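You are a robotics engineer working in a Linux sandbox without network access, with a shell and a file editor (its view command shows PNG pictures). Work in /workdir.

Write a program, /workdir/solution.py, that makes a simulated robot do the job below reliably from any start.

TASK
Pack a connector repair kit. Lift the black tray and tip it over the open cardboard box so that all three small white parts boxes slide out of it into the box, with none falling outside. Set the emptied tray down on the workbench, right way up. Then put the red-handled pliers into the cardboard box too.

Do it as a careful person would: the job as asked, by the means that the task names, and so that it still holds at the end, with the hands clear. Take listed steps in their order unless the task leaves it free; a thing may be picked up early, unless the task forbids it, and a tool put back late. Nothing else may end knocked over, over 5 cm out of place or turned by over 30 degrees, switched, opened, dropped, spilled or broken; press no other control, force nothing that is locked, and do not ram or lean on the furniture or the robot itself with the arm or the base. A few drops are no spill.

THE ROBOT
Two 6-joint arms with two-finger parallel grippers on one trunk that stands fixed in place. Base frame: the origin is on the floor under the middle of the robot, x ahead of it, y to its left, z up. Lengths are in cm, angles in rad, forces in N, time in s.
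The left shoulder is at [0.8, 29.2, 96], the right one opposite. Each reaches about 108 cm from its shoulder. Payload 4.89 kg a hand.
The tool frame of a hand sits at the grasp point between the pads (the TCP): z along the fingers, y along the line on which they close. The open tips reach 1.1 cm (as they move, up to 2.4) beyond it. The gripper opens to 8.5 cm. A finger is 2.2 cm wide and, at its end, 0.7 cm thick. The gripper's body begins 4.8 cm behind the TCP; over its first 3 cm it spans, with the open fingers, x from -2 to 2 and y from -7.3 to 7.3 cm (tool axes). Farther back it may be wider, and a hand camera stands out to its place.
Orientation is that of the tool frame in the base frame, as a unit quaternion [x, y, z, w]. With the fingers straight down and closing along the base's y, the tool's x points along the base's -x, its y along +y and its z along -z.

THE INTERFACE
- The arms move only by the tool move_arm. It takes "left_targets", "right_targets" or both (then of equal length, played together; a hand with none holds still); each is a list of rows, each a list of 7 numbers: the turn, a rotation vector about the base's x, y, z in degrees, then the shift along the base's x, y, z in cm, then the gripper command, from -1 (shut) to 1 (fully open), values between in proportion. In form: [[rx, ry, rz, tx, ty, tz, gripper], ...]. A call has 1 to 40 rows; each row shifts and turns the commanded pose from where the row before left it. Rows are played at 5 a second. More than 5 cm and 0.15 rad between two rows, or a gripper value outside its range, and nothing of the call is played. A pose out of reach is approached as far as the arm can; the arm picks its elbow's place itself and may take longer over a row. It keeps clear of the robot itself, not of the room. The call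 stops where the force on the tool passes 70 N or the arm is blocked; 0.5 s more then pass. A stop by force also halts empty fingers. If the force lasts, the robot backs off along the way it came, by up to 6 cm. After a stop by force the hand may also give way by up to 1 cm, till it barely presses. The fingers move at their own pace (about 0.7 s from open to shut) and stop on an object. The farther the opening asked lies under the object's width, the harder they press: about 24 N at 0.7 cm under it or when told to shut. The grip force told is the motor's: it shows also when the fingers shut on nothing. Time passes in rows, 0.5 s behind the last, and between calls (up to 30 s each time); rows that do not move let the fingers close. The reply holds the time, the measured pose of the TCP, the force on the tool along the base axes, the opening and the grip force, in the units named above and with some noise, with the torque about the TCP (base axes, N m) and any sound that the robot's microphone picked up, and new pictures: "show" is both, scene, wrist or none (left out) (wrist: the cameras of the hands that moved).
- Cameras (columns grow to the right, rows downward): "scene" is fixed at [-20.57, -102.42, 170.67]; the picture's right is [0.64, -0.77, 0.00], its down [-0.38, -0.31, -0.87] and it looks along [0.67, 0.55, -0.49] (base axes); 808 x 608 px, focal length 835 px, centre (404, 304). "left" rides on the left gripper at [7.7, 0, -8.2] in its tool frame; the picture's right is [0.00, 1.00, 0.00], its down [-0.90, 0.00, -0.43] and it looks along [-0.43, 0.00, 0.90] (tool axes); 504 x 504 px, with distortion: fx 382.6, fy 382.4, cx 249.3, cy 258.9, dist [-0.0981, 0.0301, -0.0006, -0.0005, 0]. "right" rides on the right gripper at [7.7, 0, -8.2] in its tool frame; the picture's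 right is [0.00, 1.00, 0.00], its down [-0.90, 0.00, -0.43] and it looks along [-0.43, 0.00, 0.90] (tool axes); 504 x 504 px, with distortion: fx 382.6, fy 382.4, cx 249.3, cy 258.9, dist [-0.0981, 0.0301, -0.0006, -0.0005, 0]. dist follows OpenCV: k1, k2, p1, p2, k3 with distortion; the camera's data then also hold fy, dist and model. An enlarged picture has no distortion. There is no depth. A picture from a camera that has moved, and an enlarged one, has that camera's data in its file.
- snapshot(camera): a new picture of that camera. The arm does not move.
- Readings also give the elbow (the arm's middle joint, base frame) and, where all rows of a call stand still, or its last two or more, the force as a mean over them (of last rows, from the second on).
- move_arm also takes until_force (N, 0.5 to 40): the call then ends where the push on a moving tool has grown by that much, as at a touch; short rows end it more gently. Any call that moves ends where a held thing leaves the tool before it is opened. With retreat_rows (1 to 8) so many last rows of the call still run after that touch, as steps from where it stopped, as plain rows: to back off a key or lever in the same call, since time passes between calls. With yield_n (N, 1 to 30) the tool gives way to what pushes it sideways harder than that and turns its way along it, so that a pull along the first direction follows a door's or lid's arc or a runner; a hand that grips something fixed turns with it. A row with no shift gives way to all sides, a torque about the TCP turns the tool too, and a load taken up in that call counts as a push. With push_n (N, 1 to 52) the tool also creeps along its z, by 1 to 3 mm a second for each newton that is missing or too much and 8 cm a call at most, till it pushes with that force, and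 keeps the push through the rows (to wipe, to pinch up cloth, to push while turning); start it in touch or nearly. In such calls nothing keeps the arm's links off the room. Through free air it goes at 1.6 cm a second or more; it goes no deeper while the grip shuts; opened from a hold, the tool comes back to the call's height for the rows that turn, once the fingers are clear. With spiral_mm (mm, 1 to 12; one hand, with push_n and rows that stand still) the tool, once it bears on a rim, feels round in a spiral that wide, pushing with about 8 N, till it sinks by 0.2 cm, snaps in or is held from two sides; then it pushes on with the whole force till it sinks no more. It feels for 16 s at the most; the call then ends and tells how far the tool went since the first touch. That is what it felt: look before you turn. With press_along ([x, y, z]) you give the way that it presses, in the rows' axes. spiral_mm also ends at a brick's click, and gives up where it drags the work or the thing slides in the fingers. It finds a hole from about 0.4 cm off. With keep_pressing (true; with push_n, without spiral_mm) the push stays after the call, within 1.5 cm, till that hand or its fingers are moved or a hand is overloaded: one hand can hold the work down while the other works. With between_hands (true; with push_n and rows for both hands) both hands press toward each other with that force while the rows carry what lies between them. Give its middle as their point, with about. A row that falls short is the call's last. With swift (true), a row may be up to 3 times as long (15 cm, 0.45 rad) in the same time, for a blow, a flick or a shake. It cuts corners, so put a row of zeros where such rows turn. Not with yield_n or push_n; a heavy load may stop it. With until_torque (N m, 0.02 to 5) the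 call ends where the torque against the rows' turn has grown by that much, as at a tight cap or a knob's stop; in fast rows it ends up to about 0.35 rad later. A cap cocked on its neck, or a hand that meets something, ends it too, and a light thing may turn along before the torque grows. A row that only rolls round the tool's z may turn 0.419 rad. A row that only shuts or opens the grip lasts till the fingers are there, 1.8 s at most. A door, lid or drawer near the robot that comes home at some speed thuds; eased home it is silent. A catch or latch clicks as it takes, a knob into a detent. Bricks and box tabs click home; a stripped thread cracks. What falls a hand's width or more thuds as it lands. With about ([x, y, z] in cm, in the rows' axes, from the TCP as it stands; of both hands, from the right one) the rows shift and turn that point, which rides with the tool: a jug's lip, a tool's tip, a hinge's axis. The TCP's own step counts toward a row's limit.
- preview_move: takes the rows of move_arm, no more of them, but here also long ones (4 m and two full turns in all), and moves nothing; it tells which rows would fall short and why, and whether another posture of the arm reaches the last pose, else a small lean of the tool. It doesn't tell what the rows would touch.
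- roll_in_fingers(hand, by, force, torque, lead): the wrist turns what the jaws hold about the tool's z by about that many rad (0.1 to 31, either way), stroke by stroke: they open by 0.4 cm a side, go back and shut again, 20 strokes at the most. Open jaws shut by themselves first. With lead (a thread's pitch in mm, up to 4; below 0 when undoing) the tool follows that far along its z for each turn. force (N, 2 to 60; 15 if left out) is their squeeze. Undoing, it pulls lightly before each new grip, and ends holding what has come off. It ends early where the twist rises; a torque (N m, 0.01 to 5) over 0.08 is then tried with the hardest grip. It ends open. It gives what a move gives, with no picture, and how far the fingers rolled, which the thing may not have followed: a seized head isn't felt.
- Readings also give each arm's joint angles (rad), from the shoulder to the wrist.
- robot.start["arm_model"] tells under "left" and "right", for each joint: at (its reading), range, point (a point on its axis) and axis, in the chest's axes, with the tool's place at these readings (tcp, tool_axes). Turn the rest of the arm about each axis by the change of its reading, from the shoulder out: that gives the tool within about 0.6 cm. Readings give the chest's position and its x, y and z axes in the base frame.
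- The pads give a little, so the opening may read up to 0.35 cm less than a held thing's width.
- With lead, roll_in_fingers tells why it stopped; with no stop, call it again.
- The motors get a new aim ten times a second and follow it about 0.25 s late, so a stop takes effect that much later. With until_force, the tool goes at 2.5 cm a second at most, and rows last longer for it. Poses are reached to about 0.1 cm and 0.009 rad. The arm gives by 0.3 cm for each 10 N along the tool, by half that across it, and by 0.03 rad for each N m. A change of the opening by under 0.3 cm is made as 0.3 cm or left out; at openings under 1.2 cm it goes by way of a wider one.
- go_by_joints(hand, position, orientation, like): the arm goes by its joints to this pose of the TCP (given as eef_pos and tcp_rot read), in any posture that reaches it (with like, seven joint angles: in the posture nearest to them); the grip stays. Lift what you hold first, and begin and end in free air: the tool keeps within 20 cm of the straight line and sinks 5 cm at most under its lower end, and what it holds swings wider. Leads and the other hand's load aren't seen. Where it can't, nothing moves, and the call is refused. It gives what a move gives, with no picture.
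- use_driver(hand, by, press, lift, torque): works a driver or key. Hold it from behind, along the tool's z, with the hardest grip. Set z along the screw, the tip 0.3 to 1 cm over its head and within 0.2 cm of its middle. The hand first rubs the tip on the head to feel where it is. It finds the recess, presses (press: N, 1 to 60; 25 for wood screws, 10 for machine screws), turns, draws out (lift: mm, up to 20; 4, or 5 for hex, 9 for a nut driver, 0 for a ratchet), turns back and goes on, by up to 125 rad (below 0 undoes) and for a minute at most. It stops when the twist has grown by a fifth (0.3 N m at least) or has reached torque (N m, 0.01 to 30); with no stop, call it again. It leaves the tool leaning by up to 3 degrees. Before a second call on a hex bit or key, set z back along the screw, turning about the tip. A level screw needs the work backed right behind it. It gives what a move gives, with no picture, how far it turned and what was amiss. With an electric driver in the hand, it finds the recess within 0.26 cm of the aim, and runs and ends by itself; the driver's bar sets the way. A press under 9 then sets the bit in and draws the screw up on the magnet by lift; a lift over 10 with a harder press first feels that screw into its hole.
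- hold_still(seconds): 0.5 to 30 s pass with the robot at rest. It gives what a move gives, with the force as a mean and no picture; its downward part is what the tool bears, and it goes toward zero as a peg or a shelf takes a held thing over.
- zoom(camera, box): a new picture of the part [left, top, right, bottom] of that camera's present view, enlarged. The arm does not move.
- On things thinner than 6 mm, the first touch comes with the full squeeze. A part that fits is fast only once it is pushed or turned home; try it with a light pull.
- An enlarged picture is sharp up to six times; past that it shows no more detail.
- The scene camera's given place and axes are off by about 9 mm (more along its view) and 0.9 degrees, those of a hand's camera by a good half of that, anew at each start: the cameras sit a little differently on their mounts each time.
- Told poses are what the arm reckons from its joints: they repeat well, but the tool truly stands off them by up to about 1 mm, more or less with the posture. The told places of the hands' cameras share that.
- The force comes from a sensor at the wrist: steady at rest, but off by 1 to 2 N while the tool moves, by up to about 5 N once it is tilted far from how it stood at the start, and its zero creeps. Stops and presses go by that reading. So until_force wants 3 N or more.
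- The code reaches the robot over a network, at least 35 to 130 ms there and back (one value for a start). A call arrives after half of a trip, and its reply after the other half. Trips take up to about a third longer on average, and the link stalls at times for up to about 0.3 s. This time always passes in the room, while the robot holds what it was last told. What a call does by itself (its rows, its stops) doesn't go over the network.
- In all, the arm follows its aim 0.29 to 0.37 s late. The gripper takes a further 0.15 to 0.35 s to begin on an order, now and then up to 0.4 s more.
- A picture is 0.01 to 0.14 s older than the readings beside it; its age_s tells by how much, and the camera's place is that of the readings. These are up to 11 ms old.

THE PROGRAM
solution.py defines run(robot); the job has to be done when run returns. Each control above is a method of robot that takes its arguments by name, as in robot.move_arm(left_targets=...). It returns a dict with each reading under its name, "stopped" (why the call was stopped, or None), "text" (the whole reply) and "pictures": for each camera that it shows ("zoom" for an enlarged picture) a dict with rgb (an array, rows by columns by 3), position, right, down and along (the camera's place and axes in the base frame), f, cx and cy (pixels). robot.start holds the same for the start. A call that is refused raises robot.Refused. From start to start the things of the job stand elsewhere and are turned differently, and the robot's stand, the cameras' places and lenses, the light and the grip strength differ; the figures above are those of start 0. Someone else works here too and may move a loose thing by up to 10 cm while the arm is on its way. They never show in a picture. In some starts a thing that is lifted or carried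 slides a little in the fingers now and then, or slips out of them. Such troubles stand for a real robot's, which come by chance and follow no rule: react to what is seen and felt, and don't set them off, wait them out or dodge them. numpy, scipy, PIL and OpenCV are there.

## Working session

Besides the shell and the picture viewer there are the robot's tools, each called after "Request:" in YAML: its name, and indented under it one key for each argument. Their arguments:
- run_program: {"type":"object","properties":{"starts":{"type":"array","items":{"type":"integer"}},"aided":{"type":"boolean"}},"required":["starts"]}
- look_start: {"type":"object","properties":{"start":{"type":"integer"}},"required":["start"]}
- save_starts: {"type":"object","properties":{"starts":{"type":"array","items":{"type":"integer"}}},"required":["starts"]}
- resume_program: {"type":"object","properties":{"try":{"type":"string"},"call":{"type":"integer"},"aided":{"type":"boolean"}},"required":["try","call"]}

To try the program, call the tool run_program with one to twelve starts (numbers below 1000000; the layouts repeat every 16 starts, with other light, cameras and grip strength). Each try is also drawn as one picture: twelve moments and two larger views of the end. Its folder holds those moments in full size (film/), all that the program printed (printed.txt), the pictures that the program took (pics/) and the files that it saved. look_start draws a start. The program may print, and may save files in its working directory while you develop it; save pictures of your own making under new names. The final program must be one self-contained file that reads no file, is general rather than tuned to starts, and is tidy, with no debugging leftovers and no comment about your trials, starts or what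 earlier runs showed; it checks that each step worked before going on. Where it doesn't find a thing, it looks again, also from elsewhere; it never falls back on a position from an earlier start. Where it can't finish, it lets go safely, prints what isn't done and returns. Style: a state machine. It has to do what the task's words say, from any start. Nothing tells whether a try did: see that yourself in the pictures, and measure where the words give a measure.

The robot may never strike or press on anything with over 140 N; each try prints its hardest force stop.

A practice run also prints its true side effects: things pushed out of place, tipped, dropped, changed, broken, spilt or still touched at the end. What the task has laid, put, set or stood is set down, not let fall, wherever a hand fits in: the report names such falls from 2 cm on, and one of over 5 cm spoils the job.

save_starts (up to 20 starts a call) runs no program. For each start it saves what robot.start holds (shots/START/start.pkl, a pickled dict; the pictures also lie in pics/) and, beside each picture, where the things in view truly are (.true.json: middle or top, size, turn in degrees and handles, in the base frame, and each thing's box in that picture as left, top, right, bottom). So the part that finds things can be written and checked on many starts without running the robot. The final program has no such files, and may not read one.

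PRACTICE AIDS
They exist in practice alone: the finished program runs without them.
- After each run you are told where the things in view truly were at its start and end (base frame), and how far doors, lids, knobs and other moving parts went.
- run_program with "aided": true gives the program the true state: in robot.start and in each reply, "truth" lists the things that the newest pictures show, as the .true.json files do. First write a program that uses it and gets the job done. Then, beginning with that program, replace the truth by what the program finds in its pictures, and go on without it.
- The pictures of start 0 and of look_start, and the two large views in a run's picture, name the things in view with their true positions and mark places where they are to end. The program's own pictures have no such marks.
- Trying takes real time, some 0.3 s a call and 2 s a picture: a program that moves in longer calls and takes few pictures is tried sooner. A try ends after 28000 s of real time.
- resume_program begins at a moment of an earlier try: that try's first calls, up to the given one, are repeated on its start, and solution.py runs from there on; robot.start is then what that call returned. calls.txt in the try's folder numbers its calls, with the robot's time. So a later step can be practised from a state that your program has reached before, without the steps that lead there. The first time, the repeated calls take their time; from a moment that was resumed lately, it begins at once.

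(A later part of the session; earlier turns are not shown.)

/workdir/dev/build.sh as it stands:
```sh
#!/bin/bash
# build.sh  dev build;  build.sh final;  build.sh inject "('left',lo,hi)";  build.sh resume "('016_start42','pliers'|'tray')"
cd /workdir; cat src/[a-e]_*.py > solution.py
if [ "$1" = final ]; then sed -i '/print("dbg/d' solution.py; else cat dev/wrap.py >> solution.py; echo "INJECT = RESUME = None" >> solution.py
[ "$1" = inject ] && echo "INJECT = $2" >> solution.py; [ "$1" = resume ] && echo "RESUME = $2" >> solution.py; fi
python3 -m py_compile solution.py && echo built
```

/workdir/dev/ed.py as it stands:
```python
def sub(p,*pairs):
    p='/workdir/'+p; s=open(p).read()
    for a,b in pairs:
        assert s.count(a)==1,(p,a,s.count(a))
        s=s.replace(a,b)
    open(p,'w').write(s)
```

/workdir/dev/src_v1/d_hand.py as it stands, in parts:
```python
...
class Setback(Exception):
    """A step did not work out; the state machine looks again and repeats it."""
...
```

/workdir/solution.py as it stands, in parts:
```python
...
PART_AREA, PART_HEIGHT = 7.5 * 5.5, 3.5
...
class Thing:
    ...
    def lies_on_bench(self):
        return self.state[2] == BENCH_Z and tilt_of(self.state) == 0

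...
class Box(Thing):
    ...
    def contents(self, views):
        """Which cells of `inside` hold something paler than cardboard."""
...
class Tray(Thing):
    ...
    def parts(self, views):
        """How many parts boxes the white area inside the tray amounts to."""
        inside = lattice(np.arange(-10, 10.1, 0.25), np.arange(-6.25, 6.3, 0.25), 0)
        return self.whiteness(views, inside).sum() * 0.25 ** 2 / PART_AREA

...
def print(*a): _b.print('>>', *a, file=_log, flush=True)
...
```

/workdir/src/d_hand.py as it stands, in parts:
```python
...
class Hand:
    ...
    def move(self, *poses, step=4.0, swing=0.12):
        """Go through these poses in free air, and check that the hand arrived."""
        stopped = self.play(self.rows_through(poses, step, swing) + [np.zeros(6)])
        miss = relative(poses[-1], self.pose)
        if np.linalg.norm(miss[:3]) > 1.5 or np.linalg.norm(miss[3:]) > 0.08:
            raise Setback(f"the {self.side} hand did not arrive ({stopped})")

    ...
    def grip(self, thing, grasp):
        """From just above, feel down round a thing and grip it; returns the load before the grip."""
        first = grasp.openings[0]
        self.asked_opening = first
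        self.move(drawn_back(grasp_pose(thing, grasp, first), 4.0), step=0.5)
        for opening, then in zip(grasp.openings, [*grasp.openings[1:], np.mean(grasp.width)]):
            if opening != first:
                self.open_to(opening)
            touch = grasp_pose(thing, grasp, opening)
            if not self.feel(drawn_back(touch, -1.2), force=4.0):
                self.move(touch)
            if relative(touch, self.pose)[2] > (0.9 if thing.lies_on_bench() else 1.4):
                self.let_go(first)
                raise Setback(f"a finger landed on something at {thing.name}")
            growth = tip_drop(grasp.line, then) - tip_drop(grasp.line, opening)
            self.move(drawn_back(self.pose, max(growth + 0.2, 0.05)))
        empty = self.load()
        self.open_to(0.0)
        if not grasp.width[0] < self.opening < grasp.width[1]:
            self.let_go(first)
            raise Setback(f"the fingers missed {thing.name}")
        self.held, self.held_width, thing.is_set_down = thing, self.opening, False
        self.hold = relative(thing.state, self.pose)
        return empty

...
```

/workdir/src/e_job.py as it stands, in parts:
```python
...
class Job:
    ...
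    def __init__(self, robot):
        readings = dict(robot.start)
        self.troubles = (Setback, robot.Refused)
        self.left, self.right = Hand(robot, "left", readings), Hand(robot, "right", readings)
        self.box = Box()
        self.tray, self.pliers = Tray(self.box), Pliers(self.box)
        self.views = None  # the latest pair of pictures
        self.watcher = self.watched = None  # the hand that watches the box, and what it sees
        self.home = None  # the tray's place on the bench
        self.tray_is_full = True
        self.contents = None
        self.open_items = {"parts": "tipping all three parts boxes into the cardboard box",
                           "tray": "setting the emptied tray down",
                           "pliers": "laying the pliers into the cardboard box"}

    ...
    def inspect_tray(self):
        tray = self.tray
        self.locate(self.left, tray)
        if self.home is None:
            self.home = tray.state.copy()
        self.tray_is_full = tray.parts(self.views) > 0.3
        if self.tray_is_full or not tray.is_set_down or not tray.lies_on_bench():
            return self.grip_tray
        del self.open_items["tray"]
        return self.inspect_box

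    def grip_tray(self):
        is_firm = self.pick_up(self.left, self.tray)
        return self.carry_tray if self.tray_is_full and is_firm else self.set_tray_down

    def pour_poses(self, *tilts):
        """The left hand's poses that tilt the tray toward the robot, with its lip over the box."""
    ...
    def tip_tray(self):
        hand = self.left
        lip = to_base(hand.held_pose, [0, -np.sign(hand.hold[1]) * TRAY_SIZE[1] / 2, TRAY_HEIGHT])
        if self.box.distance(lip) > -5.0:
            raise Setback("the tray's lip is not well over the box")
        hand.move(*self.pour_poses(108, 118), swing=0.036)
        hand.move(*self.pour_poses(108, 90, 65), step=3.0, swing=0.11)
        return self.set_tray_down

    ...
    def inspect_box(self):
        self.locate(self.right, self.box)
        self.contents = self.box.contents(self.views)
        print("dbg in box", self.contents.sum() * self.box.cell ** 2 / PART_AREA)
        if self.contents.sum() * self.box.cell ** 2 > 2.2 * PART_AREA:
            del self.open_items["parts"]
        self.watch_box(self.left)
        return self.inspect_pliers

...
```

```bash
cd /workdir; cat dev/wrap.py; cat dev/sum.py; ls runs | tail -30
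```

```text
# ---- development wrapper
import builtins as _b, pickle as _pk, sys as _sys, traceback as _tb
_log = open('log.txt', 'w')
def print(*a): _b.print('>>', *a, file=_log, flush=True)
class _Spy:
    def __init__(s, robot):
        s._r = robot; s.start = dict(robot.start)
        if RESUME:
            old = _pk.load(open(f'/workdir/runs/{RESUME[0]}/pics.pkl', 'rb'))
            s.start['pictures'] = {p['cam']: p['pic'] for p in old[:2]}
            s.start['arm_model'] = _pk.load(open('/workdir/shots/0/start.pkl', 'rb'))['arm_model']
            if RESUME[1] == 'pliers': Job.survey = lambda job: (job.open_items.pop('tray'), job.inspect_box)[1]
        robot = s; s.Refused = s._r.Refused; s.n = 0; s.last = {}; s.w = {'left':8.5,'right':8.5}; s.pics = [dict(n=0, name=['start'], cam=c, pic=robot.start['pictures'][c], truth=robot.start.get('truth'), w=8.5) for c in ('left','right')]
        s.rng = np.random.default_rng(int(abs(sum(robot.start['left_eef_pos'])) * 100)); s.left = int(s.rng.integers(*INJECT[1:3])) if INJECT else None
    def inject(s, f, k):
        key = INJECT[0] + '_targets'; rows = k.get(key)
        if rows is None or s.left is None or rows[0][6] > -1 or not 0.1 < s.w[INJECT[0]] < 6 or k.get('until_force'): return f(**k)
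        if len(INJECT) > 3:
            ys = s.pos[INJECT[0]][1] + np.cumsum([r[4] for r in rows])
            near = np.abs(ys - s.last['open cardboard box'][0][1]) - 13.9 < s.left
            if not near.any() or s.pos[INJECT[0]][2] < 79: return f(**k)
            n, s.left = int(near.argmax()) + 1, None
            rows = rows[:n] + [[0.] * 6 + [-1.]] * 6; n += 4
        elif s.left >= len(rows):
            s.left -= len(rows); return f(**k)
        else: n, s.left = s.left, None
        grip = 2 * (s.w[INJECT[0]] + (1.0 if INJECT[0] == 'left' else 1.5)) / 8.5 - 1
        n = max(0, n - 3)
        rows = rows[:n] + [r[:6] + [grip] for r in (rows + [[0.] * 7] * 4)[n:n + 4]]
        f(**{key: rows[:40]}); r = f(**{key: [[0.] * 6 + [-1.]] * 2}); r = dict(r); r['stopped'] = 'INJECT'
        return r
    def __getattr__(s, name):
        f = getattr(s._r, name)
        def call(**k):
            r = s.inject(f, k) if name == 'move_arm' and INJECT else f(**k); s.n += 1
            s.pos = {h: r.get(h + '_eef_pos') for h in s.w} if 'left_eef_pos' in r else s.pos
            s.w.update({h: r[h+'_gripper_width'] for h in s.w if h+'_gripper_width' in r})
            fr = _sys._getframe(1); names = []
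            while fr and fr.f_code.co_name != 'run':
                names.append(fr.f_code.co_name); fr = fr.f_back
            line = f"{s.n} {'<'.join(n for n in names if n not in ('play','call'))} "
            hs = ['left'] if 'left_targets' in k else ['right'] if 'right_targets' in k else ['left', 'right'] if name == 'hold_still' else []
            for h in hs:
                line += f"t={r['t']} {h[0]} {r[h+'_eef_pos']} F{r.get(h+'_mean force') or r[h+'_wrist_force']} T{r[h+'_wrist_torque']} w{r[h+'_gripper_width']} "
            if r.get('stopped'): line += 'STOP ' + r['stopped'][:110]
            if r.get('heard'): line += ' HEARD ' + str(r['heard'])
            for c, p in (r.get('pictures') or {}).items():
                s.pics.append(dict(n=s.n, name=names, cam=c, pic=p, truth=r.get('truth'), w=s.w.get(c)))
            pb = [(t['centre'], t['tilt']) for t in r.get('truth') or [] if t['name'] == 'parts box']
            for t in r.get('truth') or []:
                if t['name'] in ('black tray', 'pliers', 'open cardboard box'):
                    v = (t['centre'], t['yaw'], t['tilt'])
                    if s.last.get(t['name']) != v: line += f"\n      {t['name']} {v}"
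                    s.last[t['name']] = v
            if len(pb) == 3 and pb != s.last.get('pb'): line += f"\n      parts {pb}"; s.last['pb'] = pb
            _b.print(line, file=_log, flush=True)
            return r
        return call
_run = run
def run(robot):
    spy = _Spy(robot)
    try: _run(spy)
    except Exception: print(_tb.format_exc()); raise
    finally: _pk.dump(spy.pics, open('pics.pkl', 'wb'))
import sys,glob,re
for f in sorted(glob.glob(f'/workdir/runs/{sys.argv[1]}*/log.txt'),key=lambda f:int(f.split('start')[1].split('/')[0])):
    L=open(f).read().split('\n'); print('==',f.split('/')[-2], ' '.join(l[7:20] for l in L if l.startswith('>> dbg')))
    last=''
    for i,l in enumerate(L):
        if re.match(r'\d+ ',l): last=l.split()[0]
        if 'held thing left' in l or 'blocked' in l or '70 N' in l or 'INJECT' in l:
            print('  ',l[:95]); 
            for m in L[i+1:i+4]:
                if m.startswith('      '):
                    if 'parts' not in m: print(m[:130])
                else: break
        elif l.startswith('>>') and not re.match(r'>> (Done|dbg)',l): print('  ',last,l[:150])
015_start35
016_start36
016_start37
016_start38
016_start39
016_start40
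016_start41
016_start42
016_start43
016_start44
016_start45
016_start46
016_start47
017_start42
017_start45
017_start48
017_start49
017_start50
017_start51
017_start52
017_start53
018_start42
019_start42
020_start45
021_start54
021_start55
021_start56
021_start57
021_start58
021_start59
```

```bash
cd /workdir; ls runs/021_start54; cat runs/021_start54/printed.txt | cut -c1-200 | head -80
```

```text
calls.txt
film
film.png
log.txt
pics
pics.pkl
printed.txt
solution.py
```

```bash
cd /workdir; python3 dev/sum.py 021 | cut -c1-170 | head -120; grep -h "dbg in box" runs/01[3-7]*/log.txt runs/02*/log.txt | awk '{printf "%.2f ", $5}'
```

```text
== 021_start54 
   26 move<carry_tray t=41.9 l [76.92, 19.44, 102.89] F[0.26, -0.48, 0.33] T[0.08, 0.04, 0.04] w0.
      black tray ([76.5, 27.4, 76.5], -91.0, 0)
      open cardboard box ([73.9, -1.0, 83.0], -91.0, 0)
   28 >> carry_tray: the tray slipped out of the fingers
   52 >> set_tray_down: something is in the tray's place
   55 >> set_tray_down: something is in the tray's place
   110 >> grip_tray: a close look did not show the tray in the same place
   181 >> grip_tray: a close look did not show the tray in the same place
   295 >> grip_tray: a close look did not show the tray in the same place
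   428 >> grip_tray: a close look did not show the tray in the same place
   473 >> Not done: tipping all three parts boxes into the cardboard box; setting the emptied tray down; laying the pliers into the cardboard box
== 021_start55 in box 3.1242 touch 3.62000
   26 move<carry_tray t=38.4 l [76.99, 19.73, 101.52] F[0.45, 0.78, -0.04] T[-0.13, 0.06, -0.04] w
      black tray ([76.4, 19.5, 76.5], -95.0, 0)
      open cardboard box ([74.2, -8.9, 83.0], -96.0, 0)
   28 >> carry_tray: the tray slipped out of the fingers
   36 >> grip_tray: the cardboard box has moved
== 021_start56 
   26 move<carry_tray t=40.3 l [83.04, 10.25, 104.21] F[1.2, 1.27, -0.18] T[-0.16, 0.13, -0.06] w0
      black tray ([78.3, 29.3, 78.4], 109.0, 166)
      open cardboard box ([78.8, -5.3, 83.0], -90.0, 0)
   28 >> carry_tray: the tray slipped out of the fingers
   39 >> grip_tray: a finger landed on something at the tray
   51 >> grip_tray: a finger landed on something at the tray
   63 >> grip_tray: a finger landed on something at the tray
   75 >> grip_tray: a finger landed on something at the tray
   87 >> grip_tray: a finger landed on something at the tray
   99 >> grip_tray: a finger landed on something at the tray
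   111 >> grip_tray: a finger landed on something at the tray
   123 >> grip_tray: a finger landed on something at the tray
   135 >> grip_tray: a finger landed on something at the tray
   147 >> grip_tray: a finger landed on something at the tray
   159 >> grip_tray: a finger landed on something at the tray
   171 >> grip_tray: a finger landed on something at the tray
   174 >> Not done: tipping all three parts boxes into the cardboard box; setting the emptied tray down; laying the pliers into the cardboard box
== 021_start57 in box 3.1530 touch 3.46095
   26 move<carry_tray t=37.0 l [81.6, 30.19, 91.51] F[-0.25, 0.44, -0.68] T[-0.07, -0.03, -0.01] w
      black tray ([77.6, 29.9, 76.5], -90.0, 0)
   28 >> carry_tray: the tray slipped out of the fingers
== 021_start58 in box 3.2272 touch 3.60999
   26 move<carry_tray t=41.7 l [77.78, 17.52, 102.28] F[0.28, 0.43, 0.23] T[-0.09, 0.05, 0.01] w0.
      black tray ([78.4, 20.8, 76.5], -94.0, 0)
      open cardboard box ([74.0, -7.2, 83.0], -94.0, 0)
   28 >> carry_tray: the tray slipped out of the fingers
   35 >> grip_tray: the cardboard box has moved
   87 move<lay_pliers t=152.8 r [72.85, -30.16, 94.86] F[-0.8, -0.2, -0.1] T[0.01, -0.11, -0.01] w
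      pliers ([72.3, -23.6, 75.8], -13.0, 179)
   89 >> lay_pliers: the pliers slipped out of the fingers
   125 move<take<pick_up<grip_pliers t=208.2 r [72.3, -31.81, 80.36] F[-0.1, -0.4, 0.0] T[0.06, -0
      pliers ([71.9, -30.9, 75.8], -10.0, 179)
   128 >> grip_pliers: the pliers slipped out of the fingers
   144 move<lay_pliers t=235.3 r [71.76, -31.72, 101.71] F[-0.4, -0.5, -0.3] T[0.07, -0.07, -0.02]
      pliers ([69.7, -35.7, 76.2], -48.0, 164)
   146 >> lay_pliers: the pliers slipped out of the fingers
== 021_start59 
   24 move<take<pick_up<grip_tray t=34.8 l [88.73, 24.73, 81.01] F[-0.4, -0.2, 0.6] T[0.02, -0.06,
      black tray ([81.5, 24.8, 76.5], -89.0, 0)
   26 >> grip_tray: the tray slipped out of the fingers
   42 move<carry_tray t=70.0 l [87.52, 5.38, 104.93] F[-1.96, -0.65, 1.21] T[0.07, -0.21, 0.05] w0
      black tray ([86.2, -0.4, 86.6], -90.0, 68)
      open cardboard box ([83.9, -10.3, 83.0], -90.0, 0)
   44 >> carry_tray: the tray slipped out of the fingers
   62 >> inspect_tray: found no sign of the tray
   80 >> inspect_tray: found no sign of the tray
   82 >> Not done: tipping all three parts boxes into the cardboard box; setting the emptied tray down; laying the pliers into the cardboard box
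3.21 3.14 3.25 3.19 3.24 3.13 3.39 3.31 3.20 3.23 3.47 3.22 1.78 3.23 3.17 3.12 3.16 3.22 3.18 3.20 3.24 3.26 3.32 2.85 3.31 3.10 3.30 3.17 3.33 3.07 3.43 3.24 3.32 3.14 2.66 3.18 3.10 3.12 3.15 3.23 
```

```bash
cd /workdir/dev; python3 - <<'EOF'
from ed import sub
sub('src/e_job.py',
("""        self.tray_is_full = True
        self.contents = None
""","""        self.in_tray = self.tipped = 0.0  # parts boxes, counted by the white area in the tray
        self.contents = None  # what the box holds
"""),
("""        self.tray_is_full = tray.parts(self.views) > 0.3
        if self.tray_is_full or not tray.is_set_down or not tray.lies_on_bench():
            return self.grip_tray
        del self.open_items["tray"]
        return self.inspect_box
""","""        self.in_tray = round(tray.parts(self.views) + 0.2)
        if tray.is_set_down and not tray.lies_on_bench():
            tray.is_set_down = False
            raise Setback("the tray has not come to lie flat", patience=3)
        if self.in_tray or not tray.is_set_down:
            return self.grip_tray
        del self.open_items["tray"]
        return self.inspect_box
"""),
("self.in_tray = self.tipped = 0.0 ","self.in_tray = self.tipped = 0 "),
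("return self.carry_tray if self.tray_is_full and is_firm","return self.carry_tray if self.in_tray and is_firm"),
("""        hand.move(*self.pour_poses(108, 118), swing=0.036)
""","""        hand.move(*self.pour_poses(108, 118), swing=0.036)
        self.tipped = max(self.tipped, self.in_tray)
"""),
("""        print("dbg in box", self.contents.sum() * self.box.cell ** 2 / PART_AREA)
        if self.contents.sum() * self.box.cell ** 2 > 2.2 * PART_AREA:
""","""        faces = self.contents.sum() * self.box.cell ** 2 / PART_AREA
        print("dbg in box", faces, self.tipped)
        if faces > (1.3 if self.tipped >= 3 else 2.6):  # on end, a parts box shows half as much
"""),
)
sub('src/d_hand.py',
("""raise Setback(f"a finger landed on something at {thing.name}")""","""raise Setback(f"a finger landed on something at {thing.name}", patience=6)"""))
EOF
cd ..; dev/build.sh final; grep -n "dbg" solution.py; awk 'length>104' solution.py; python3 -m pyflakes solution.py
```

```text
built
                yield Grasp(line, 0.0, (2.8, 1.9), (0.7, 1.6), False, 2 + 2 * abs(pitch) + 12 * roll ** 2)
python3.13: No module named pyflakes
```

Request:
run_program:
  starts: [200,201,202,203,204,205,206,207,208,209,210,211]
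  aided: false

```text
start 200: the program ran to its end; ended at 139 s after 85 calls; force stops 0; side effects: none; picture: runs/022_start200/film.png
truly, at the start (base frame, cm): black tray middle [77.0, 30.0, 76.5], turned -90.0 degrees; open cardboard box middle [78.7, -5.2, 83.0], turned -90.0 degrees; parts box middle [77.0, 36.5, 77.1], turned 0.0 degrees; parts box middle [77.0, 30.0, 77.1], turned 0.0 degrees; parts box middle [77.0, 23.5, 77.1], turned 0.0 degrees; workbench top [77.5, -27.0, 75.0], turned -90.0 degrees; pliers middle [80.6, -49.1, 75.8], turned 159.0 degrees
truly, at the end (base frame, cm): black tray middle [76.8, 29.3, 76.5], turned -90.0 degrees; open cardboard box middle [78.5, -5.2, 83.0], turned -90.0 degrees; parts box middle [75.1, -1.3, 77.3], turned -180.0 degrees; parts box middle [76.8, -7.4, 77.3], turned 172.0 degrees; parts box middle [76.9, -13.7, 77.3], turned 179.0 degrees; workbench top [77.5, -27.0, 75.0], turned -90.0 degrees; pliers middle [77.4, -5.4, 79.9], turned 108.0 degrees
truly, parts that move: water spray bottle trigger turns from 0 (shut) to 20 (open) degrees: -0 at the start, -0 to -0 on the way, -0 at the end; ferrule polisher power switch turns from 0 (shut) to 48 (open) degrees: -0 at the start, -0 to -0 on the way, -0 at the end; ferrule polisher start button slides from 0 (shut) to 3 (open) mm: -0 at the start, -0 to -0 on the way, -0 at the end; ferrule polisher time dial turns from 0 (shut) to 160 (open) degrees: 0 at the start, 0 to 0 on the way, 0 at the end; temperature controller heat dial turns from 0 (shut) to 240 (open) degrees: 80 at the start, 80 to 80 on the way, 80 at the end; temperature controller heater switch turns from 0 (shut) to 48 (open) degrees: -0 at the start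, -0 to -0 on the way, -0 at the end; temperature controller power switch turns from 0 (shut) to 48 (open) degrees: -0 at the start, -0 to -0 on the way, -0 at the end; polisher platen turns from 0 (shut) to 360 (open) degrees: -0 at the start, -0 to -0 on the way, -0 at the end
grip_pliers: a close look did not show the pliers in the same place
Done.

start 201: the program ran to its end; ended at 141 s after 81 calls; force stops 0; side effects: none; picture: runs/022_start201/film.png
truly, at the start (base frame, cm): black tray middle [77.0, 30.0, 76.5], turned -90.0 degrees; open cardboard box middle [78.7, -5.2, 83.0], turned -90.0 degrees; parts box middle [77.0, 36.5, 77.1], turned 0.0 degrees; parts box middle [77.0, 30.0, 77.1], turned 0.0 degrees; parts box middle [77.0, 23.5, 77.1], turned 0.0 degrees; workbench top [77.5, -27.0, 75.0], turned -90.0 degrees; pliers middle [79.8, -45.6, 75.8], turned -111.0 degrees
truly, at the end (base frame, cm): black tray middle [77.2, 28.6, 76.5], turned -90.0 degrees; open cardboard box middle [78.9, -5.2, 83.0], turned -90.0 degrees; parts box middle [76.9, 0.1, 77.3], turned 177.0 degrees; parts box middle [77.1, -6.5, 77.3], turned 177.0 degrees; parts box middle [76.9, -12.9, 77.3], turned 180.0 degrees; workbench top [77.5, -27.0, 75.0], turned -90.0 degrees; pliers middle [76.6, -5.6, 79.9], turned -89.0 degrees
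truly, parts that move: water spray bottle trigger turns from 0 (shut) to 20 (open) degrees: -0 at the start, -0 to -0 on the way, -0 at the end; ferrule polisher power switch turns from 0 (shut) to 48 (open) degrees: -0 at the start, -0 to -0 on the way, -0 at the end; ferrule polisher start button slides from 0 (shut) to 3 (open) mm: -0 at the start, -0 to -0 on the way, -0 at the end; ferrule polisher time dial turns from 0 (shut) to 160 (open) degrees: 0 at the start, 0 to 0 on the way, 0 at the end; temperature controller heat dial turns from 0 (shut) to 240 (open) degrees: 80 at the start, 80 to 80 on the way, 80 at the end; temperature controller heater switch turns from 0 (shut) to 48 (open) degrees: -0 at the start, -0 to -0 on the way, -0 at the end; temperature controller power switch turns from 0 (shut) to 48 (open) degrees: -0 at the start, -0 to -0 on the way, -0 at the end; polisher platen turns from 0 (shut) to 360 (open) degrees: -0 at the start, -0 to -0 on the way, -0 at the end
grip_tray: a close look did not show the tray in the same place
Done.

start 202: the program ran to its end; ended at 164 s after 92 calls; force stops 0; side effects: none; picture: runs/022_start202/film.png
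truly, at the start (base frame, cm): black tray middle [72.0, 30.0, 76.5], turned -90.0 degrees; open cardboard box middle [73.7, -5.2, 83.0], turned -90.0 degrees; parts box middle [72.0, 36.5, 77.1], turned 0.0 degrees; parts box middle [72.0, 30.0, 77.1], turned 0.0 degrees; parts box middle [72.0, 23.5, 77.1], turned 0.0 degrees; workbench top [72.5, -27.0, 75.0], turned -90.0 degrees; pliers middle [72.7, -30.9, 75.8], turned -4.0 degrees
truly, at the end (base frame, cm): black tray middle [72.1, 29.8, 76.5], turned -90.0 degrees; open cardboard box middle [73.7, -5.3, 83.0], turned -90.0 degrees; parts box middle [73.7, -2.2, 77.3], turned -178.0 degrees; parts box middle [74.5, -7.9, 77.3], turned -174.0 degrees; parts box middle [72.9, -14.0, 77.3], turned 180.0 degrees; workbench top [72.5, -27.0, 75.0], turned -90.0 degrees; pliers middle [73.3, -8.1, 79.9], turned -91.0 degrees
truly, parts that move: water spray bottle trigger turns from 0 (shut) to 20 (open) degrees: -0 at the start, -0 to -0 on the way, -0 at the end; ferrule polisher power switch turns from 0 (shut) to 48 (open) degrees: -0 at the start, -0 to -0 on the way, -0 at the end; ferrule polisher start button slides from 0 (shut) to 3 (open) mm: -0 at the start, -0 to -0 on the way, -0 at the end; ferrule polisher time dial turns from 0 (shut) to 160 (open) degrees: 0 at the start, 0 to 0 on the way, 0 at the end; temperature controller heat dial turns from 0 (shut) to 240 (open) degrees: 80 at the start, 80 to 80 on the way, 80 at the end; temperature controller heater switch turns from 0 (shut) to 48 (open) degrees: -0 at the start, -0 to -0 on the way, -0 at the end; temperature controller power switch turns from 0 (shut) to 48 (open) degrees: -0 at the start, -0 to -0 on the way, -0 at the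 end; polisher platen turns from 0 (shut) to 360 (open) degrees: -0 at the start, -0 to -0 on the way, -0 at the end
set_tray_down: the tray slipped out of the fingers
Done.

start 203: the program ran to its end; ended at 183 s after 108 calls; force stops 0; side effects: none; picture: runs/022_start203/film.png
truly, at the start (base frame, cm): black tray middle [82.0, 25.0, 76.5], turned -90.0 degrees; open cardboard box middle [83.7, -10.2, 83.0], turned -90.0 degrees; parts box middle [82.0, 31.5, 77.1], turned 0.0 degrees; parts box middle [82.0, 25.0, 77.1], turned 0.0 degrees; parts box middle [82.0, 18.5, 77.1], turned 0.0 degrees; workbench top [82.5, -32.0, 75.0], turned -90.0 degrees; pliers middle [75.5, -33.4, 75.8], turned -28.0 degrees
truly, at the end (base frame, cm): black tray middle [82.1, 25.1, 76.5], turned -90.0 degrees; open cardboard box middle [84.0, -10.3, 83.0], turned -90.0 degrees; parts box middle [80.4, -3.0, 77.3], turned -179.0 degrees; parts box middle [81.4, -10.3, 77.3], turned -177.0 degrees; parts box middle [80.7, -16.6, 77.3], turned 177.0 degrees; workbench top [82.5, -32.0, 75.0], turned -90.0 degrees; pliers middle [80.4, -9.0, 79.9], turned -75.0 degrees
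truly, parts that move: ferrule polisher power switch turns from 0 (shut) to 48 (open) degrees: -0 at the start, -0 to -0 on the way, -0 at the end; ferrule polisher start button slides from 0 (shut) to 3 (open) mm: -0 at the start, -0 to -0 on the way, -0 at the end; temperature controller heat dial turns from 0 (shut) to 240 (open) degrees: 80 at the start, 80 to 80 on the way, 80 at the end; temperature controller heater switch turns from 0 (shut) to 48 (open) degrees: -0 at the start, -0 to -0 on the way, -0 at the end; temperature controller power switch turns from 0 (shut) to 48 (open) degrees: -0 at the start, -0 to -0 on the way, -0 at the end; ferrule polisher time dial turns from 0 (shut) to 160 (open) degrees: 0 at the start, 0 to 0 on the way, 0 at the end; polisher platen turns from 0 (shut) to 360 (open) degrees: -0 at the start, -0 to -0 on the way, -0 at the end; water spray bottle trigger turns from 0 (shut) to 20 (open) degrees: -0 at the start, -0 to -0 on the way, -0 at the end
grip_tray: the tray slipped out of the fingers
grip_tray: the tray slipped out of the fingers
Done.

start 204: the program ran to its end; ended at 141 s after 84 calls; force stops 0; side effects: none; picture: runs/022_start204/film.png
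truly, at the start (base frame, cm): black tray middle [82.0, 25.0, 76.5], turned -90.0 degrees; open cardboard box middle [83.7, -10.2, 83.0], turned -90.0 degrees; parts box middle [82.0, 31.5, 77.1], turned 0.0 degrees; parts box middle [82.0, 25.0, 77.1], turned 0.0 degrees; parts box middle [82.0, 18.5, 77.1], turned 0.0 degrees; workbench top [82.5, -32.0, 75.0], turned -90.0 degrees; pliers middle [83.8, -61.8, 75.8], turned 171.0 degrees
truly, at the end (base frame, cm): black tray middle [82.9, 23.6, 76.5], turned -90.0 degrees; open cardboard box middle [83.9, -10.2, 83.0], turned -90.0 degrees; parts box middle [81.2, -4.8, 77.3], turned -178.0 degrees; parts box middle [82.0, -11.0, 77.3], turned -178.0 degrees; parts box middle [82.0, -20.1, 77.3], turned -175.0 degrees; workbench top [82.5, -32.0, 75.0], turned -90.0 degrees; pliers middle [83.0, -11.8, 79.9], turned 90.0 degrees
truly, parts that move: ferrule polisher power switch turns from 0 (shut) to 48 (open) degrees: -0 at the start, -0 to -0 on the way, -0 at the end; temperature controller heat dial turns from 0 (shut) to 240 (open) degrees: 80 at the start, 80 to 80 on the way, 80 at the end; ferrule polisher start button slides from 0 (shut) to 3 (open) mm: -0 at the start, -0 to -0 on the way, -0 at the end; temperature controller heater switch turns from 0 (shut) to 48 (open) degrees: -0 at the start, -0 to -0 on the way, -0 at the end; temperature controller power switch turns from 0 (shut) to 48 (open) degrees: -0 at the start, -0 to -0 on the way, -0 at the end; ferrule polisher time dial turns from 0 (shut) to 160 (open) degrees: 0 at the start, 0 to 0 on the way, 0 at the end; polisher platen turns from 0 (shut) to 360 (open) degrees: -0 at the start, -0 to -0 on the way, -0 at the end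; water spray bottle trigger turns from 0 (shut) to 20 (open) degrees: -0 at the start, -0 to -0 on the way, -0 at the end
grip_pliers: a close look did not show the pliers in the same place
Done.

start 205: the program ran to its end; ended at 162 s after 92 calls; force stops 0; side effects: none; picture: runs/022_start205/film.png
truly, at the start (base frame, cm): black tray middle [72.0, 35.0, 76.5], turned -90.0 degrees; open cardboard box middle [73.7, -0.2, 83.0], turned -90.0 degrees; parts box middle [72.0, 41.5, 77.1], turned 0.0 degrees; parts box middle [72.0, 35.0, 77.1], turned 0.0 degrees; parts box middle [72.0, 28.5, 77.1], turned 0.0 degrees; workbench top [72.5, -22.0, 75.0], turned -90.0 degrees; pliers middle [80.9, -46.5, 75.8], turned 98.0 degrees
truly, at the end (base frame, cm): black tray middle [72.3, 36.1, 76.5], turned -91.0 degrees; open cardboard box middle [73.9, -0.2, 83.0], turned -90.0 degrees; parts box middle [72.7, 5.8, 77.3], turned 173.0 degrees; parts box middle [73.1, -0.3, 77.3], turned -179.0 degrees; parts box middle [72.1, -6.0, 77.3], turned 178.0 degrees; workbench top [72.5, -22.0, 75.0], turned -90.0 degrees; pliers middle [73.0, -0.2, 79.9], turned 91.0 degrees
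truly, parts that move: water spray bottle trigger turns from 0 (shut) to 20 (open) degrees: -0 at the start, -0 to -0 on the way, -0 at the end; ferrule polisher power switch turns from 0 (shut) to 48 (open) degrees: -0 at the start, -0 to -0 on the way, -0 at the end; ferrule polisher start button slides from 0 (shut) to 3 (open) mm: -0 at the start, -0 to -0 on the way, -0 at the end; ferrule polisher time dial turns from 0 (shut) to 160 (open) degrees: 0 at the start, 0 to 0 on the way, 0 at the end; temperature controller heat dial turns from 0 (shut) to 240 (open) degrees: 80 at the start, 80 to 80 on the way, 80 at the end; temperature controller heater switch turns from 0 (shut) to 48 (open) degrees: -0 at the start, -0 to -0 on the way, -0 at the end; temperature controller power switch turns from 0 (shut) to 48 (open) degrees: -0 at the start, -0 to -0 on the way, -0 at the end; polisher platen turns from 0 (shut) to 360 (open) degrees: -0 at the start, -0 to -0 on the way, -0 at the end
set_tray_down: the tray slipped out of the fingers
Done.

start 206: the program ran to its end; ended at 138 s after 74 calls; force stops 0; side effects: none; picture: runs/022_start206/film.png
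truly, at the start (base frame, cm): black tray middle [72.0, 30.0, 76.5], turned -90.0 degrees; open cardboard box middle [73.7, -5.2, 83.0], turned -90.0 degrees; parts box middle [72.0, 36.5, 77.1], turned 0.0 degrees; parts box middle [72.0, 30.0, 77.1], turned 0.0 degrees; parts box middle [72.0, 23.5, 77.1], turned 0.0 degrees; workbench top [72.5, -27.0, 75.0], turned -90.0 degrees; pliers middle [67.7, -55.4, 75.8], turned -58.0 degrees
truly, at the end (base frame, cm): black tray middle [72.2, 30.2, 76.5], turned -90.0 degrees; open cardboard box middle [73.7, -5.2, 83.0], turned -90.0 degrees; parts box middle [69.5, 1.2, 77.3], turned -176.0 degrees; parts box middle [71.7, -5.5, 77.3], turned -169.0 degrees; parts box middle [71.0, -12.1, 77.3], turned 178.0 degrees; workbench top [72.5, -27.0, 75.0], turned -90.0 degrees; pliers middle [69.5, -6.5, 79.9], turned -92.0 degrees
truly, parts that move: water spray bottle trigger turns from 0 (shut) to 20 (open) degrees: -0 at the start, -0 to -0 on the way, -0 at the end; ferrule polisher power switch turns from 0 (shut) to 48 (open) degrees: -0 at the start, -0 to -0 on the way, -0 at the end; ferrule polisher start button slides from 0 (shut) to 3 (open) mm: -0 at the start, -0 to -0 on the way, -0 at the end; ferrule polisher time dial turns from 0 (shut) to 160 (open) degrees: 0 at the start, 0 to 0 on the way, 0 at the end; temperature controller heat dial turns from 0 (shut) to 240 (open) degrees: 80 at the start, 80 to 80 on the way, 80 at the end; temperature controller heater switch turns from 0 (shut) to 48 (open) degrees: -0 at the start, -0 to -0 on the way, -0 at the end; temperature controller power switch turns from 0 (shut) to 48 (open) degrees: -0 at the start, -0 to -0 on the way, -0 at the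 end; polisher platen turns from 0 (shut) to 360 (open) degrees: -0 at the start, -0 to -0 on the way, -0 at the end
Done.

start 207: the program ran to its end; ended at 129 s after 75 calls; force stops 0; side effects: none; picture: runs/022_start207/film.png
truly, at the start (base frame, cm): black tray middle [72.0, 30.0, 76.5], turned -90.0 degrees; open cardboard box middle [73.7, -5.2, 83.0], turned -90.0 degrees; parts box middle [72.0, 36.5, 77.1], turned 0.0 degrees; parts box middle [72.0, 30.0, 77.1], turned 0.0 degrees; parts box middle [72.0, 23.5, 77.1], turned 0.0 degrees; workbench top [72.5, -27.0, 75.0], turned -90.0 degrees; pliers middle [70.3, -31.0, 75.8], turned 117.0 degrees
truly, at the end (base frame, cm): black tray middle [72.1, 30.2, 76.5], turned -90.0 degrees; open cardboard box middle [74.1, -5.2, 83.0], turned -89.0 degrees; parts box middle [75.1, 3.4, 77.3], turned 170.0 degrees; parts box middle [71.0, -5.3, 77.3], turned -180.0 degrees; parts box middle [71.9, -11.8, 77.3], turned -179.0 degrees; workbench top [72.5, -27.0, 75.0], turned -90.0 degrees; pliers middle [74.0, -4.7, 79.9], turned 74.0 degrees
truly, parts that move: water spray bottle trigger turns from 0 (shut) to 20 (open) degrees: -0 at the start, -0 to -0 on the way, -0 at the end; ferrule polisher power switch turns from 0 (shut) to 48 (open) degrees: -0 at the start, -0 to -0 on the way, -0 at the end; ferrule polisher start button slides from 0 (shut) to 3 (open) mm: -0 at the start, -0 to -0 on the way, -0 at the end; ferrule polisher time dial turns from 0 (shut) to 160 (open) degrees: 0 at the start, 0 to 0 on the way, 0 at the end; temperature controller heat dial turns from 0 (shut) to 240 (open) degrees: 80 at the start, 80 to 80 on the way, 80 at the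 end; temperature controller heater switch turns from 0 (shut) to 48 (open) degrees: -0 at the start, -0 to -0 on the way, -0 at the end; temperature controller power switch turns from 0 (shut) to 48 (open) degrees: -0 at the start, -0 to -0 on the way, -0 at the end; ultrasonic bath lid turns from 0 (shut) to 97 (open) degrees: -0 at the start, -0 to -0 on the way, -0 at the end
Done.

start 208: the program ran to its end; ended at 132 s after 75 calls; force stops 0; side effects: none; picture: runs/022_start208/film.png
truly, at the start (base frame, cm): black tray middle [77.0, 30.0, 76.5], turned -90.0 degrees; open cardboard box middle [78.7, -5.2, 83.0], turned -90.0 degrees; parts box middle [77.0, 36.5, 77.1], turned 0.0 degrees; parts box middle [77.0, 30.0, 77.1], turned 0.0 degrees; parts box middle [77.0, 23.5, 77.1], turned 0.0 degrees; workbench top [77.5, -27.0, 75.0], turned -90.0 degrees; pliers middle [82.4, -56.9, 75.8], turned -135.0 degrees
truly, at the end (base frame, cm): black tray middle [77.5, 29.9, 76.5], turned -90.0 degrees; open cardboard box middle [78.7, -5.2, 83.0], turned -90.0 degrees; parts box middle [76.7, 1.2, 77.3], turned -174.0 degrees; parts box middle [75.6, -5.6, 77.3], turned -176.0 degrees; parts box middle [76.0, -12.4, 77.3], turned 177.0 degrees; workbench top [77.5, -27.0, 75.0], turned -90.0 degrees; pliers middle [75.7, -4.9, 79.9], turned -90.0 degrees
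truly, parts that move: water spray bottle trigger turns from 0 (shut) to 20 (open) degrees: -0 at the start, -0 to -0 on the way, -0 at the end; ferrule polisher power switch turns from 0 (shut) to 48 (open) degrees: -0 at the start, -0 to -0 on the way, -0 at the end; temperature controller heat dial turns from 0 (shut) to 240 (open) degrees: 80 at the start, 80 to 80 on the way, 80 at the end; ferrule polisher start button slides from 0 (shut) to 3 (open) mm: -0 at the start, -0 to -0 on the way, -0 at the end; ferrule polisher time dial turns from 0 (shut) to 160 (open) degrees: 0 at the start, 0 to 0 on the way, 0 at the end; polisher platen turns from 0 (shut) to 360 (open) degrees: -0 at the start, -0 to -0 on the way, -0 at the end; temperature controller heater switch turns from 0 (shut) to 48 (open) degrees: -0 at the start, -0 to -0 on the way, -0 at the end; temperature controller power switch turns from 0 (shut) to 48 (open) degrees: -0 at the start, -0 to -0 on the way, -0 at the end
Done.

start 209: the program ran to its end; ended at 238 s after 145 calls; force stops 0; side effects: none; picture: runs/022_start209/film.png
truly, at the start (base frame, cm): black tray middle [82.0, 30.0, 76.5], turned -90.0 degrees; open cardboard box middle [83.7, -5.2, 83.0], turned -90.0 degrees; parts box middle [82.0, 36.5, 77.1], turned 0.0 degrees; parts box middle [82.0, 30.0, 77.1], turned 0.0 degrees; parts box middle [82.0, 23.5, 77.1], turned 0.0 degrees; workbench top [82.5, -27.0, 75.0], turned -90.0 degrees; pliers middle [81.9, -31.7, 75.8], turned 74.0 degrees
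truly, at the end (base frame, cm): black tray middle [81.3, 30.3, 76.5], turned -90.0 degrees; open cardboard box middle [83.5, -5.1, 83.0], turned -90.0 degrees; parts box middle [82.1, -1.7, 77.3], turned -156.0 degrees; parts box middle [84.2, -8.5, 77.3], turned -160.0 degrees; parts box middle [84.7, -14.2, 77.3], turned -160.0 degrees; workbench top [82.5, -27.0, 75.0], turned -90.0 degrees; pliers middle [84.5, -5.1, 79.8], turned 105.0 degrees
truly, parts that move: ferrule polisher power switch turns from 0 (shut) to 48 (open) degrees: -0 at the start, -0 to -0 on the way, -0 at the end; ferrule polisher start button slides from 0 (shut) to 3 (open) mm: -0 at the start, -0 to -0 on the way, -0 at the end; temperature controller heat dial turns from 0 (shut) to 240 (open) degrees: 80 at the start, 80 to 80 on the way, 80 at the end; temperature controller heater switch turns from 0 (shut) to 48 (open) degrees: -0 at the start, -0 to -0 on the way, -0 at the end; temperature controller power switch turns from 0 (shut) to 48 (open) degrees: -0 at the start, -0 to -0 on the way, -0 at the end; ferrule polisher time dial turns from 0 (shut) to 160 (open) degrees: 0 at the start, 0 to 0 on the way, 0 at the end; polisher platen turns from 0 (shut) to 360 (open) degrees: -0 at the start, -0 to -0 on the way, -0 at the end; water spray bottle trigger turns from 0 (shut) to 20 (open) degrees: -0 at the start, -0 to -0 on the way, -0 at the end
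grip_tray: the tray slipped out of the fingers
lay_pliers: the pliers slipped out of the fingers
grip_pliers: the pliers slipped out of the fingers
lay_pliers: the pliers slipped out of the fingers
Done.

start 210: the program ran to its end; ended at 142 s after 83 calls; force stops 0; side effects: none; picture: runs/022_start210/film.png
truly, at the start (base frame, cm): black tray middle [77.0, 25.0, 76.5], turned -90.0 degrees; open cardboard box middle [78.7, -10.2, 83.0], turned -90.0 degrees; parts box middle [77.0, 31.5, 77.1], turned 0.0 degrees; parts box middle [77.0, 25.0, 77.1], turned 0.0 degrees; parts box middle [77.0, 18.5, 77.1], turned 0.0 degrees; workbench top [77.5, -32.0, 75.0], turned -90.0 degrees; pliers middle [81.4, -54.5, 75.8], turned 65.0 degrees
truly, at the end (base frame, cm): black tray middle [76.9, 25.3, 76.5], turned -89.0 degrees; open cardboard box middle [78.7, -10.3, 83.0], turned -90.0 degrees; parts box middle [75.8, -5.6, 77.3], turned -157.0 degrees; parts box middle [76.8, -12.3, 77.3], turned -157.0 degrees; parts box middle [79.5, -20.4, 77.3], turned 179.0 degrees; workbench top [77.5, -32.0, 75.0], turned -90.0 degrees; pliers middle [78.3, -12.0, 79.9], turned 90.0 degrees
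truly, parts that move: water spray bottle trigger turns from 0 (shut) to 20 (open) degrees: -0 at the start, -0 to -0 on the way, -0 at the end; ferrule polisher power switch turns from 0 (shut) to 48 (open) degrees: -0 at the start, -0 to -0 on the way, -0 at the end; ferrule polisher start button slides from 0 (shut) to 3 (open) mm: -0 at the start, -0 to -0 on the way, -0 at the end; temperature controller heat dial turns from 0 (shut) to 240 (open) degrees: 80 at the start, 80 to 80 on the way, 80 at the end; temperature controller heater switch turns from 0 (shut) to 48 (open) degrees: -0 at the start, -0 to -0 on the way, -0 at the end; temperature controller power switch turns from 0 (shut) to 48 (open) degrees: -0 at the start, -0 to -0 on the way, -0 at the end; ferrule polisher time dial turns from 0 (shut) to 160 (open) degrees: 0 at the start, 0 to 0 on the way, 0 at the end; polisher platen turns from 0 (shut) to 360 (open) degrees: -0 at the start, -0 to -0 on the way, -0 at the end
grip_pliers: a close look did not show the pliers in the same place
Done.

start 211: the program ran to its end; ended at 195 s after 110 calls; force stops 0; side effects: none; picture: runs/022_start211/film.png
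truly, at the start (base frame, cm): black tray middle [77.0, 30.0, 76.5], turned -90.0 degrees; open cardboard box middle [78.7, -5.2, 83.0], turned -90.0 degrees; parts box middle [77.0, 36.5, 77.1], turned 0.0 degrees; parts box middle [77.0, 30.0, 77.1], turned 0.0 degrees; parts box middle [77.0, 23.5, 77.1], turned 0.0 degrees; workbench top [77.5, -27.0, 75.0], turned -90.0 degrees; pliers middle [68.0, -52.0, 75.8], turned 114.0 degrees
truly, at the end (base frame, cm): black tray middle [77.2, 31.2, 76.5], turned -90.0 degrees; open cardboard box middle [78.8, -5.2, 83.0], turned -90.0 degrees; parts box middle [74.9, 2.5, 77.3], turned 180.0 degrees; parts box middle [75.1, -5.2, 77.3], turned 175.0 degrees; parts box middle [74.8, -11.1, 77.3], turned 176.0 degrees; workbench top [77.5, -27.0, 75.0], turned -90.0 degrees; pliers middle [76.5, -4.5, 79.9], turned 90.0 degrees
truly, parts that move: ferrule polisher power switch turns from 0 (shut) to 48 (open) degrees: -0 at the start, -0 to -0 on the way, -0 at the end; ferrule polisher start button slides from 0 (shut) to 3 (open) mm: -0 at the start, -0 to -0 on the way, -0 at the end; ferrule polisher time dial turns from 0 (shut) to 160 (open) degrees: 0 at the start, 0 to 0 on the way, 0 at the end; temperature controller heat dial turns from 0 (shut) to 240 (open) degrees: 80 at the start, 80 to 80 on the way, 80 at the end; temperature controller heater switch turns from 0 (shut) to 48 (open) degrees: -0 at the start, -0 to -0 on the way, -0 at the end; temperature controller power switch turns from 0 (shut) to 48 (open) degrees: -0 at the start, -0 to -0 on the way, -0 at the end; polisher platen turns from 0 (shut) to 360 (open) degrees: -0 at the start, -0 to -0 on the way, -0 at the end; water spray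 bottle trigger turns from 0 (shut) to 20 (open) degrees: -0 at the start, -0 to -0 on the way, -0 at the end
set_tray_down: the tray slipped out of the fingers
set_tray_down: the tray slipped out of the fingers
Done.
```

```bash
cd /workdir; for s in 202 205 211; do echo == $s; sed -n 22,62p runs/022_start$s/calls.txt | cut -c1-170; done | head -130
```

```text
== 202
22 31.0 s hold_still
23 32.8 s move_arm
24 34.3 s move_arm
25 35.4 s hold_still
26 43.7 s move_arm
27 43.8 s snapshot
28 47.8 s move_arm
29 50.6 s move_arm
30 55.2 s move_arm
31 56.2 s hold_still
32 57.8 s move_arm
33 59.5 s move_arm
34 63.3 s move_arm
35 63.4 s snapshot
36 65.0 s move_arm
37 65.0 s snapshot
38 70.5 s move_arm
39 70.5 s snapshot
40 70.7 s snapshot
41 72.3 s move_arm
42 75.0 s move_arm
43 76.2 s move_arm
44 77.3 s hold_still
45 78.8 s move_arm
46 80.4 s move_arm
47 81.5 s hold_still
48 86.5 s move_arm
49 89.7 s move_arm
50 91.3 s move_arm
51 93.0 s move_arm
52 95.2 s move_arm
53 98.9 s move_arm
54 99.0 s snapshot
55 101.5 s move_arm
56 101.6 s snapshot
57 105.0 s move_arm
58 105.0 s snapshot
59 106.7 s move_arm
60 106.7 s snapshot
61 111.3 s move_arm
62 111.3 s snapshot
== 205
22 29.8 s hold_still
23 31.5 s move_arm
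24 33.0 s move_arm
25 34.1 s hold_still
26 42.0 s move_arm
27 42.1 s snapshot
28 46.1 s move_arm
29 48.8 s move_arm
30 53.3 s move_arm
31 54.5 s hold_still
32 56.1 s move_arm
33 57.6 s move_arm
34 61.3 s move_arm
35 61.4 s snapshot
36 63.0 s move_arm
37 63.1 s snapshot
38 68.4 s move_arm
39 68.5 s snapshot
40 68.7 s snapshot
41 70.5 s move_arm
42 73.2 s move_arm
43 74.3 s move_arm
44 75.4 s hold_still
45 77.1 s move_arm
46 78.6 s move_arm
47 79.7 s hold_still
48 84.7 s move_arm
49 87.7 s move_arm
50 89.2 s move_arm
51 90.9 s move_arm
52 93.0 s move_arm
53 96.7 s move_arm
54 96.8 s snapshot
55 98.4 s move_arm
56 98.5 s snapshot
57 101.8 s move_arm
58 101.9 s snapshot
59 103.4 s move_arm
60 103.5 s snapshot
61 107.2 s move_arm
62 107.3 s snapshot
== 211
22 30.8 s hold_still
23 32.3 s move_arm
24 33.9 s move_arm
25 35.0 s hold_still
26 42.9 s move_arm
27 43.0 s snapshot
28 47.0 s move_arm
29 49.8 s move_arm
30 55.0 s move_arm
31 56.1 s hold_still
32 57.6 s move_arm
33 59.6 s move_arm
34 63.3 s move_arm
35 63.4 s snapshot
36 65.0 s move_arm
37 65.2 s snapshot
38 70.4 s move_arm
39 70.5 s snapshot
40 70.7 s snapshot
41 72.5 s move_arm
42 75.3 s move_arm
43 76.5 s move_arm
44 77.6 s hold_still
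45 79.3 s move_arm
46 80.9 s move_arm
47 82.0 s hold_still
48 83.7 s move_arm
49 84.8 s hold_still
50 86.3 s move_arm
51 87.9 s move_arm
52 91.7 s move_arm
53 91.8 s snapshot
54 93.4 s move_arm
55 93.5 s snapshot
56 98.9 s move_arm
57 99.0 s snapshot
58 99.2 s snapshot
59 101.0 s move_arm
60 103.8 s move_arm
61 104.9 s move_arm
62 106.0 s hold_still
```

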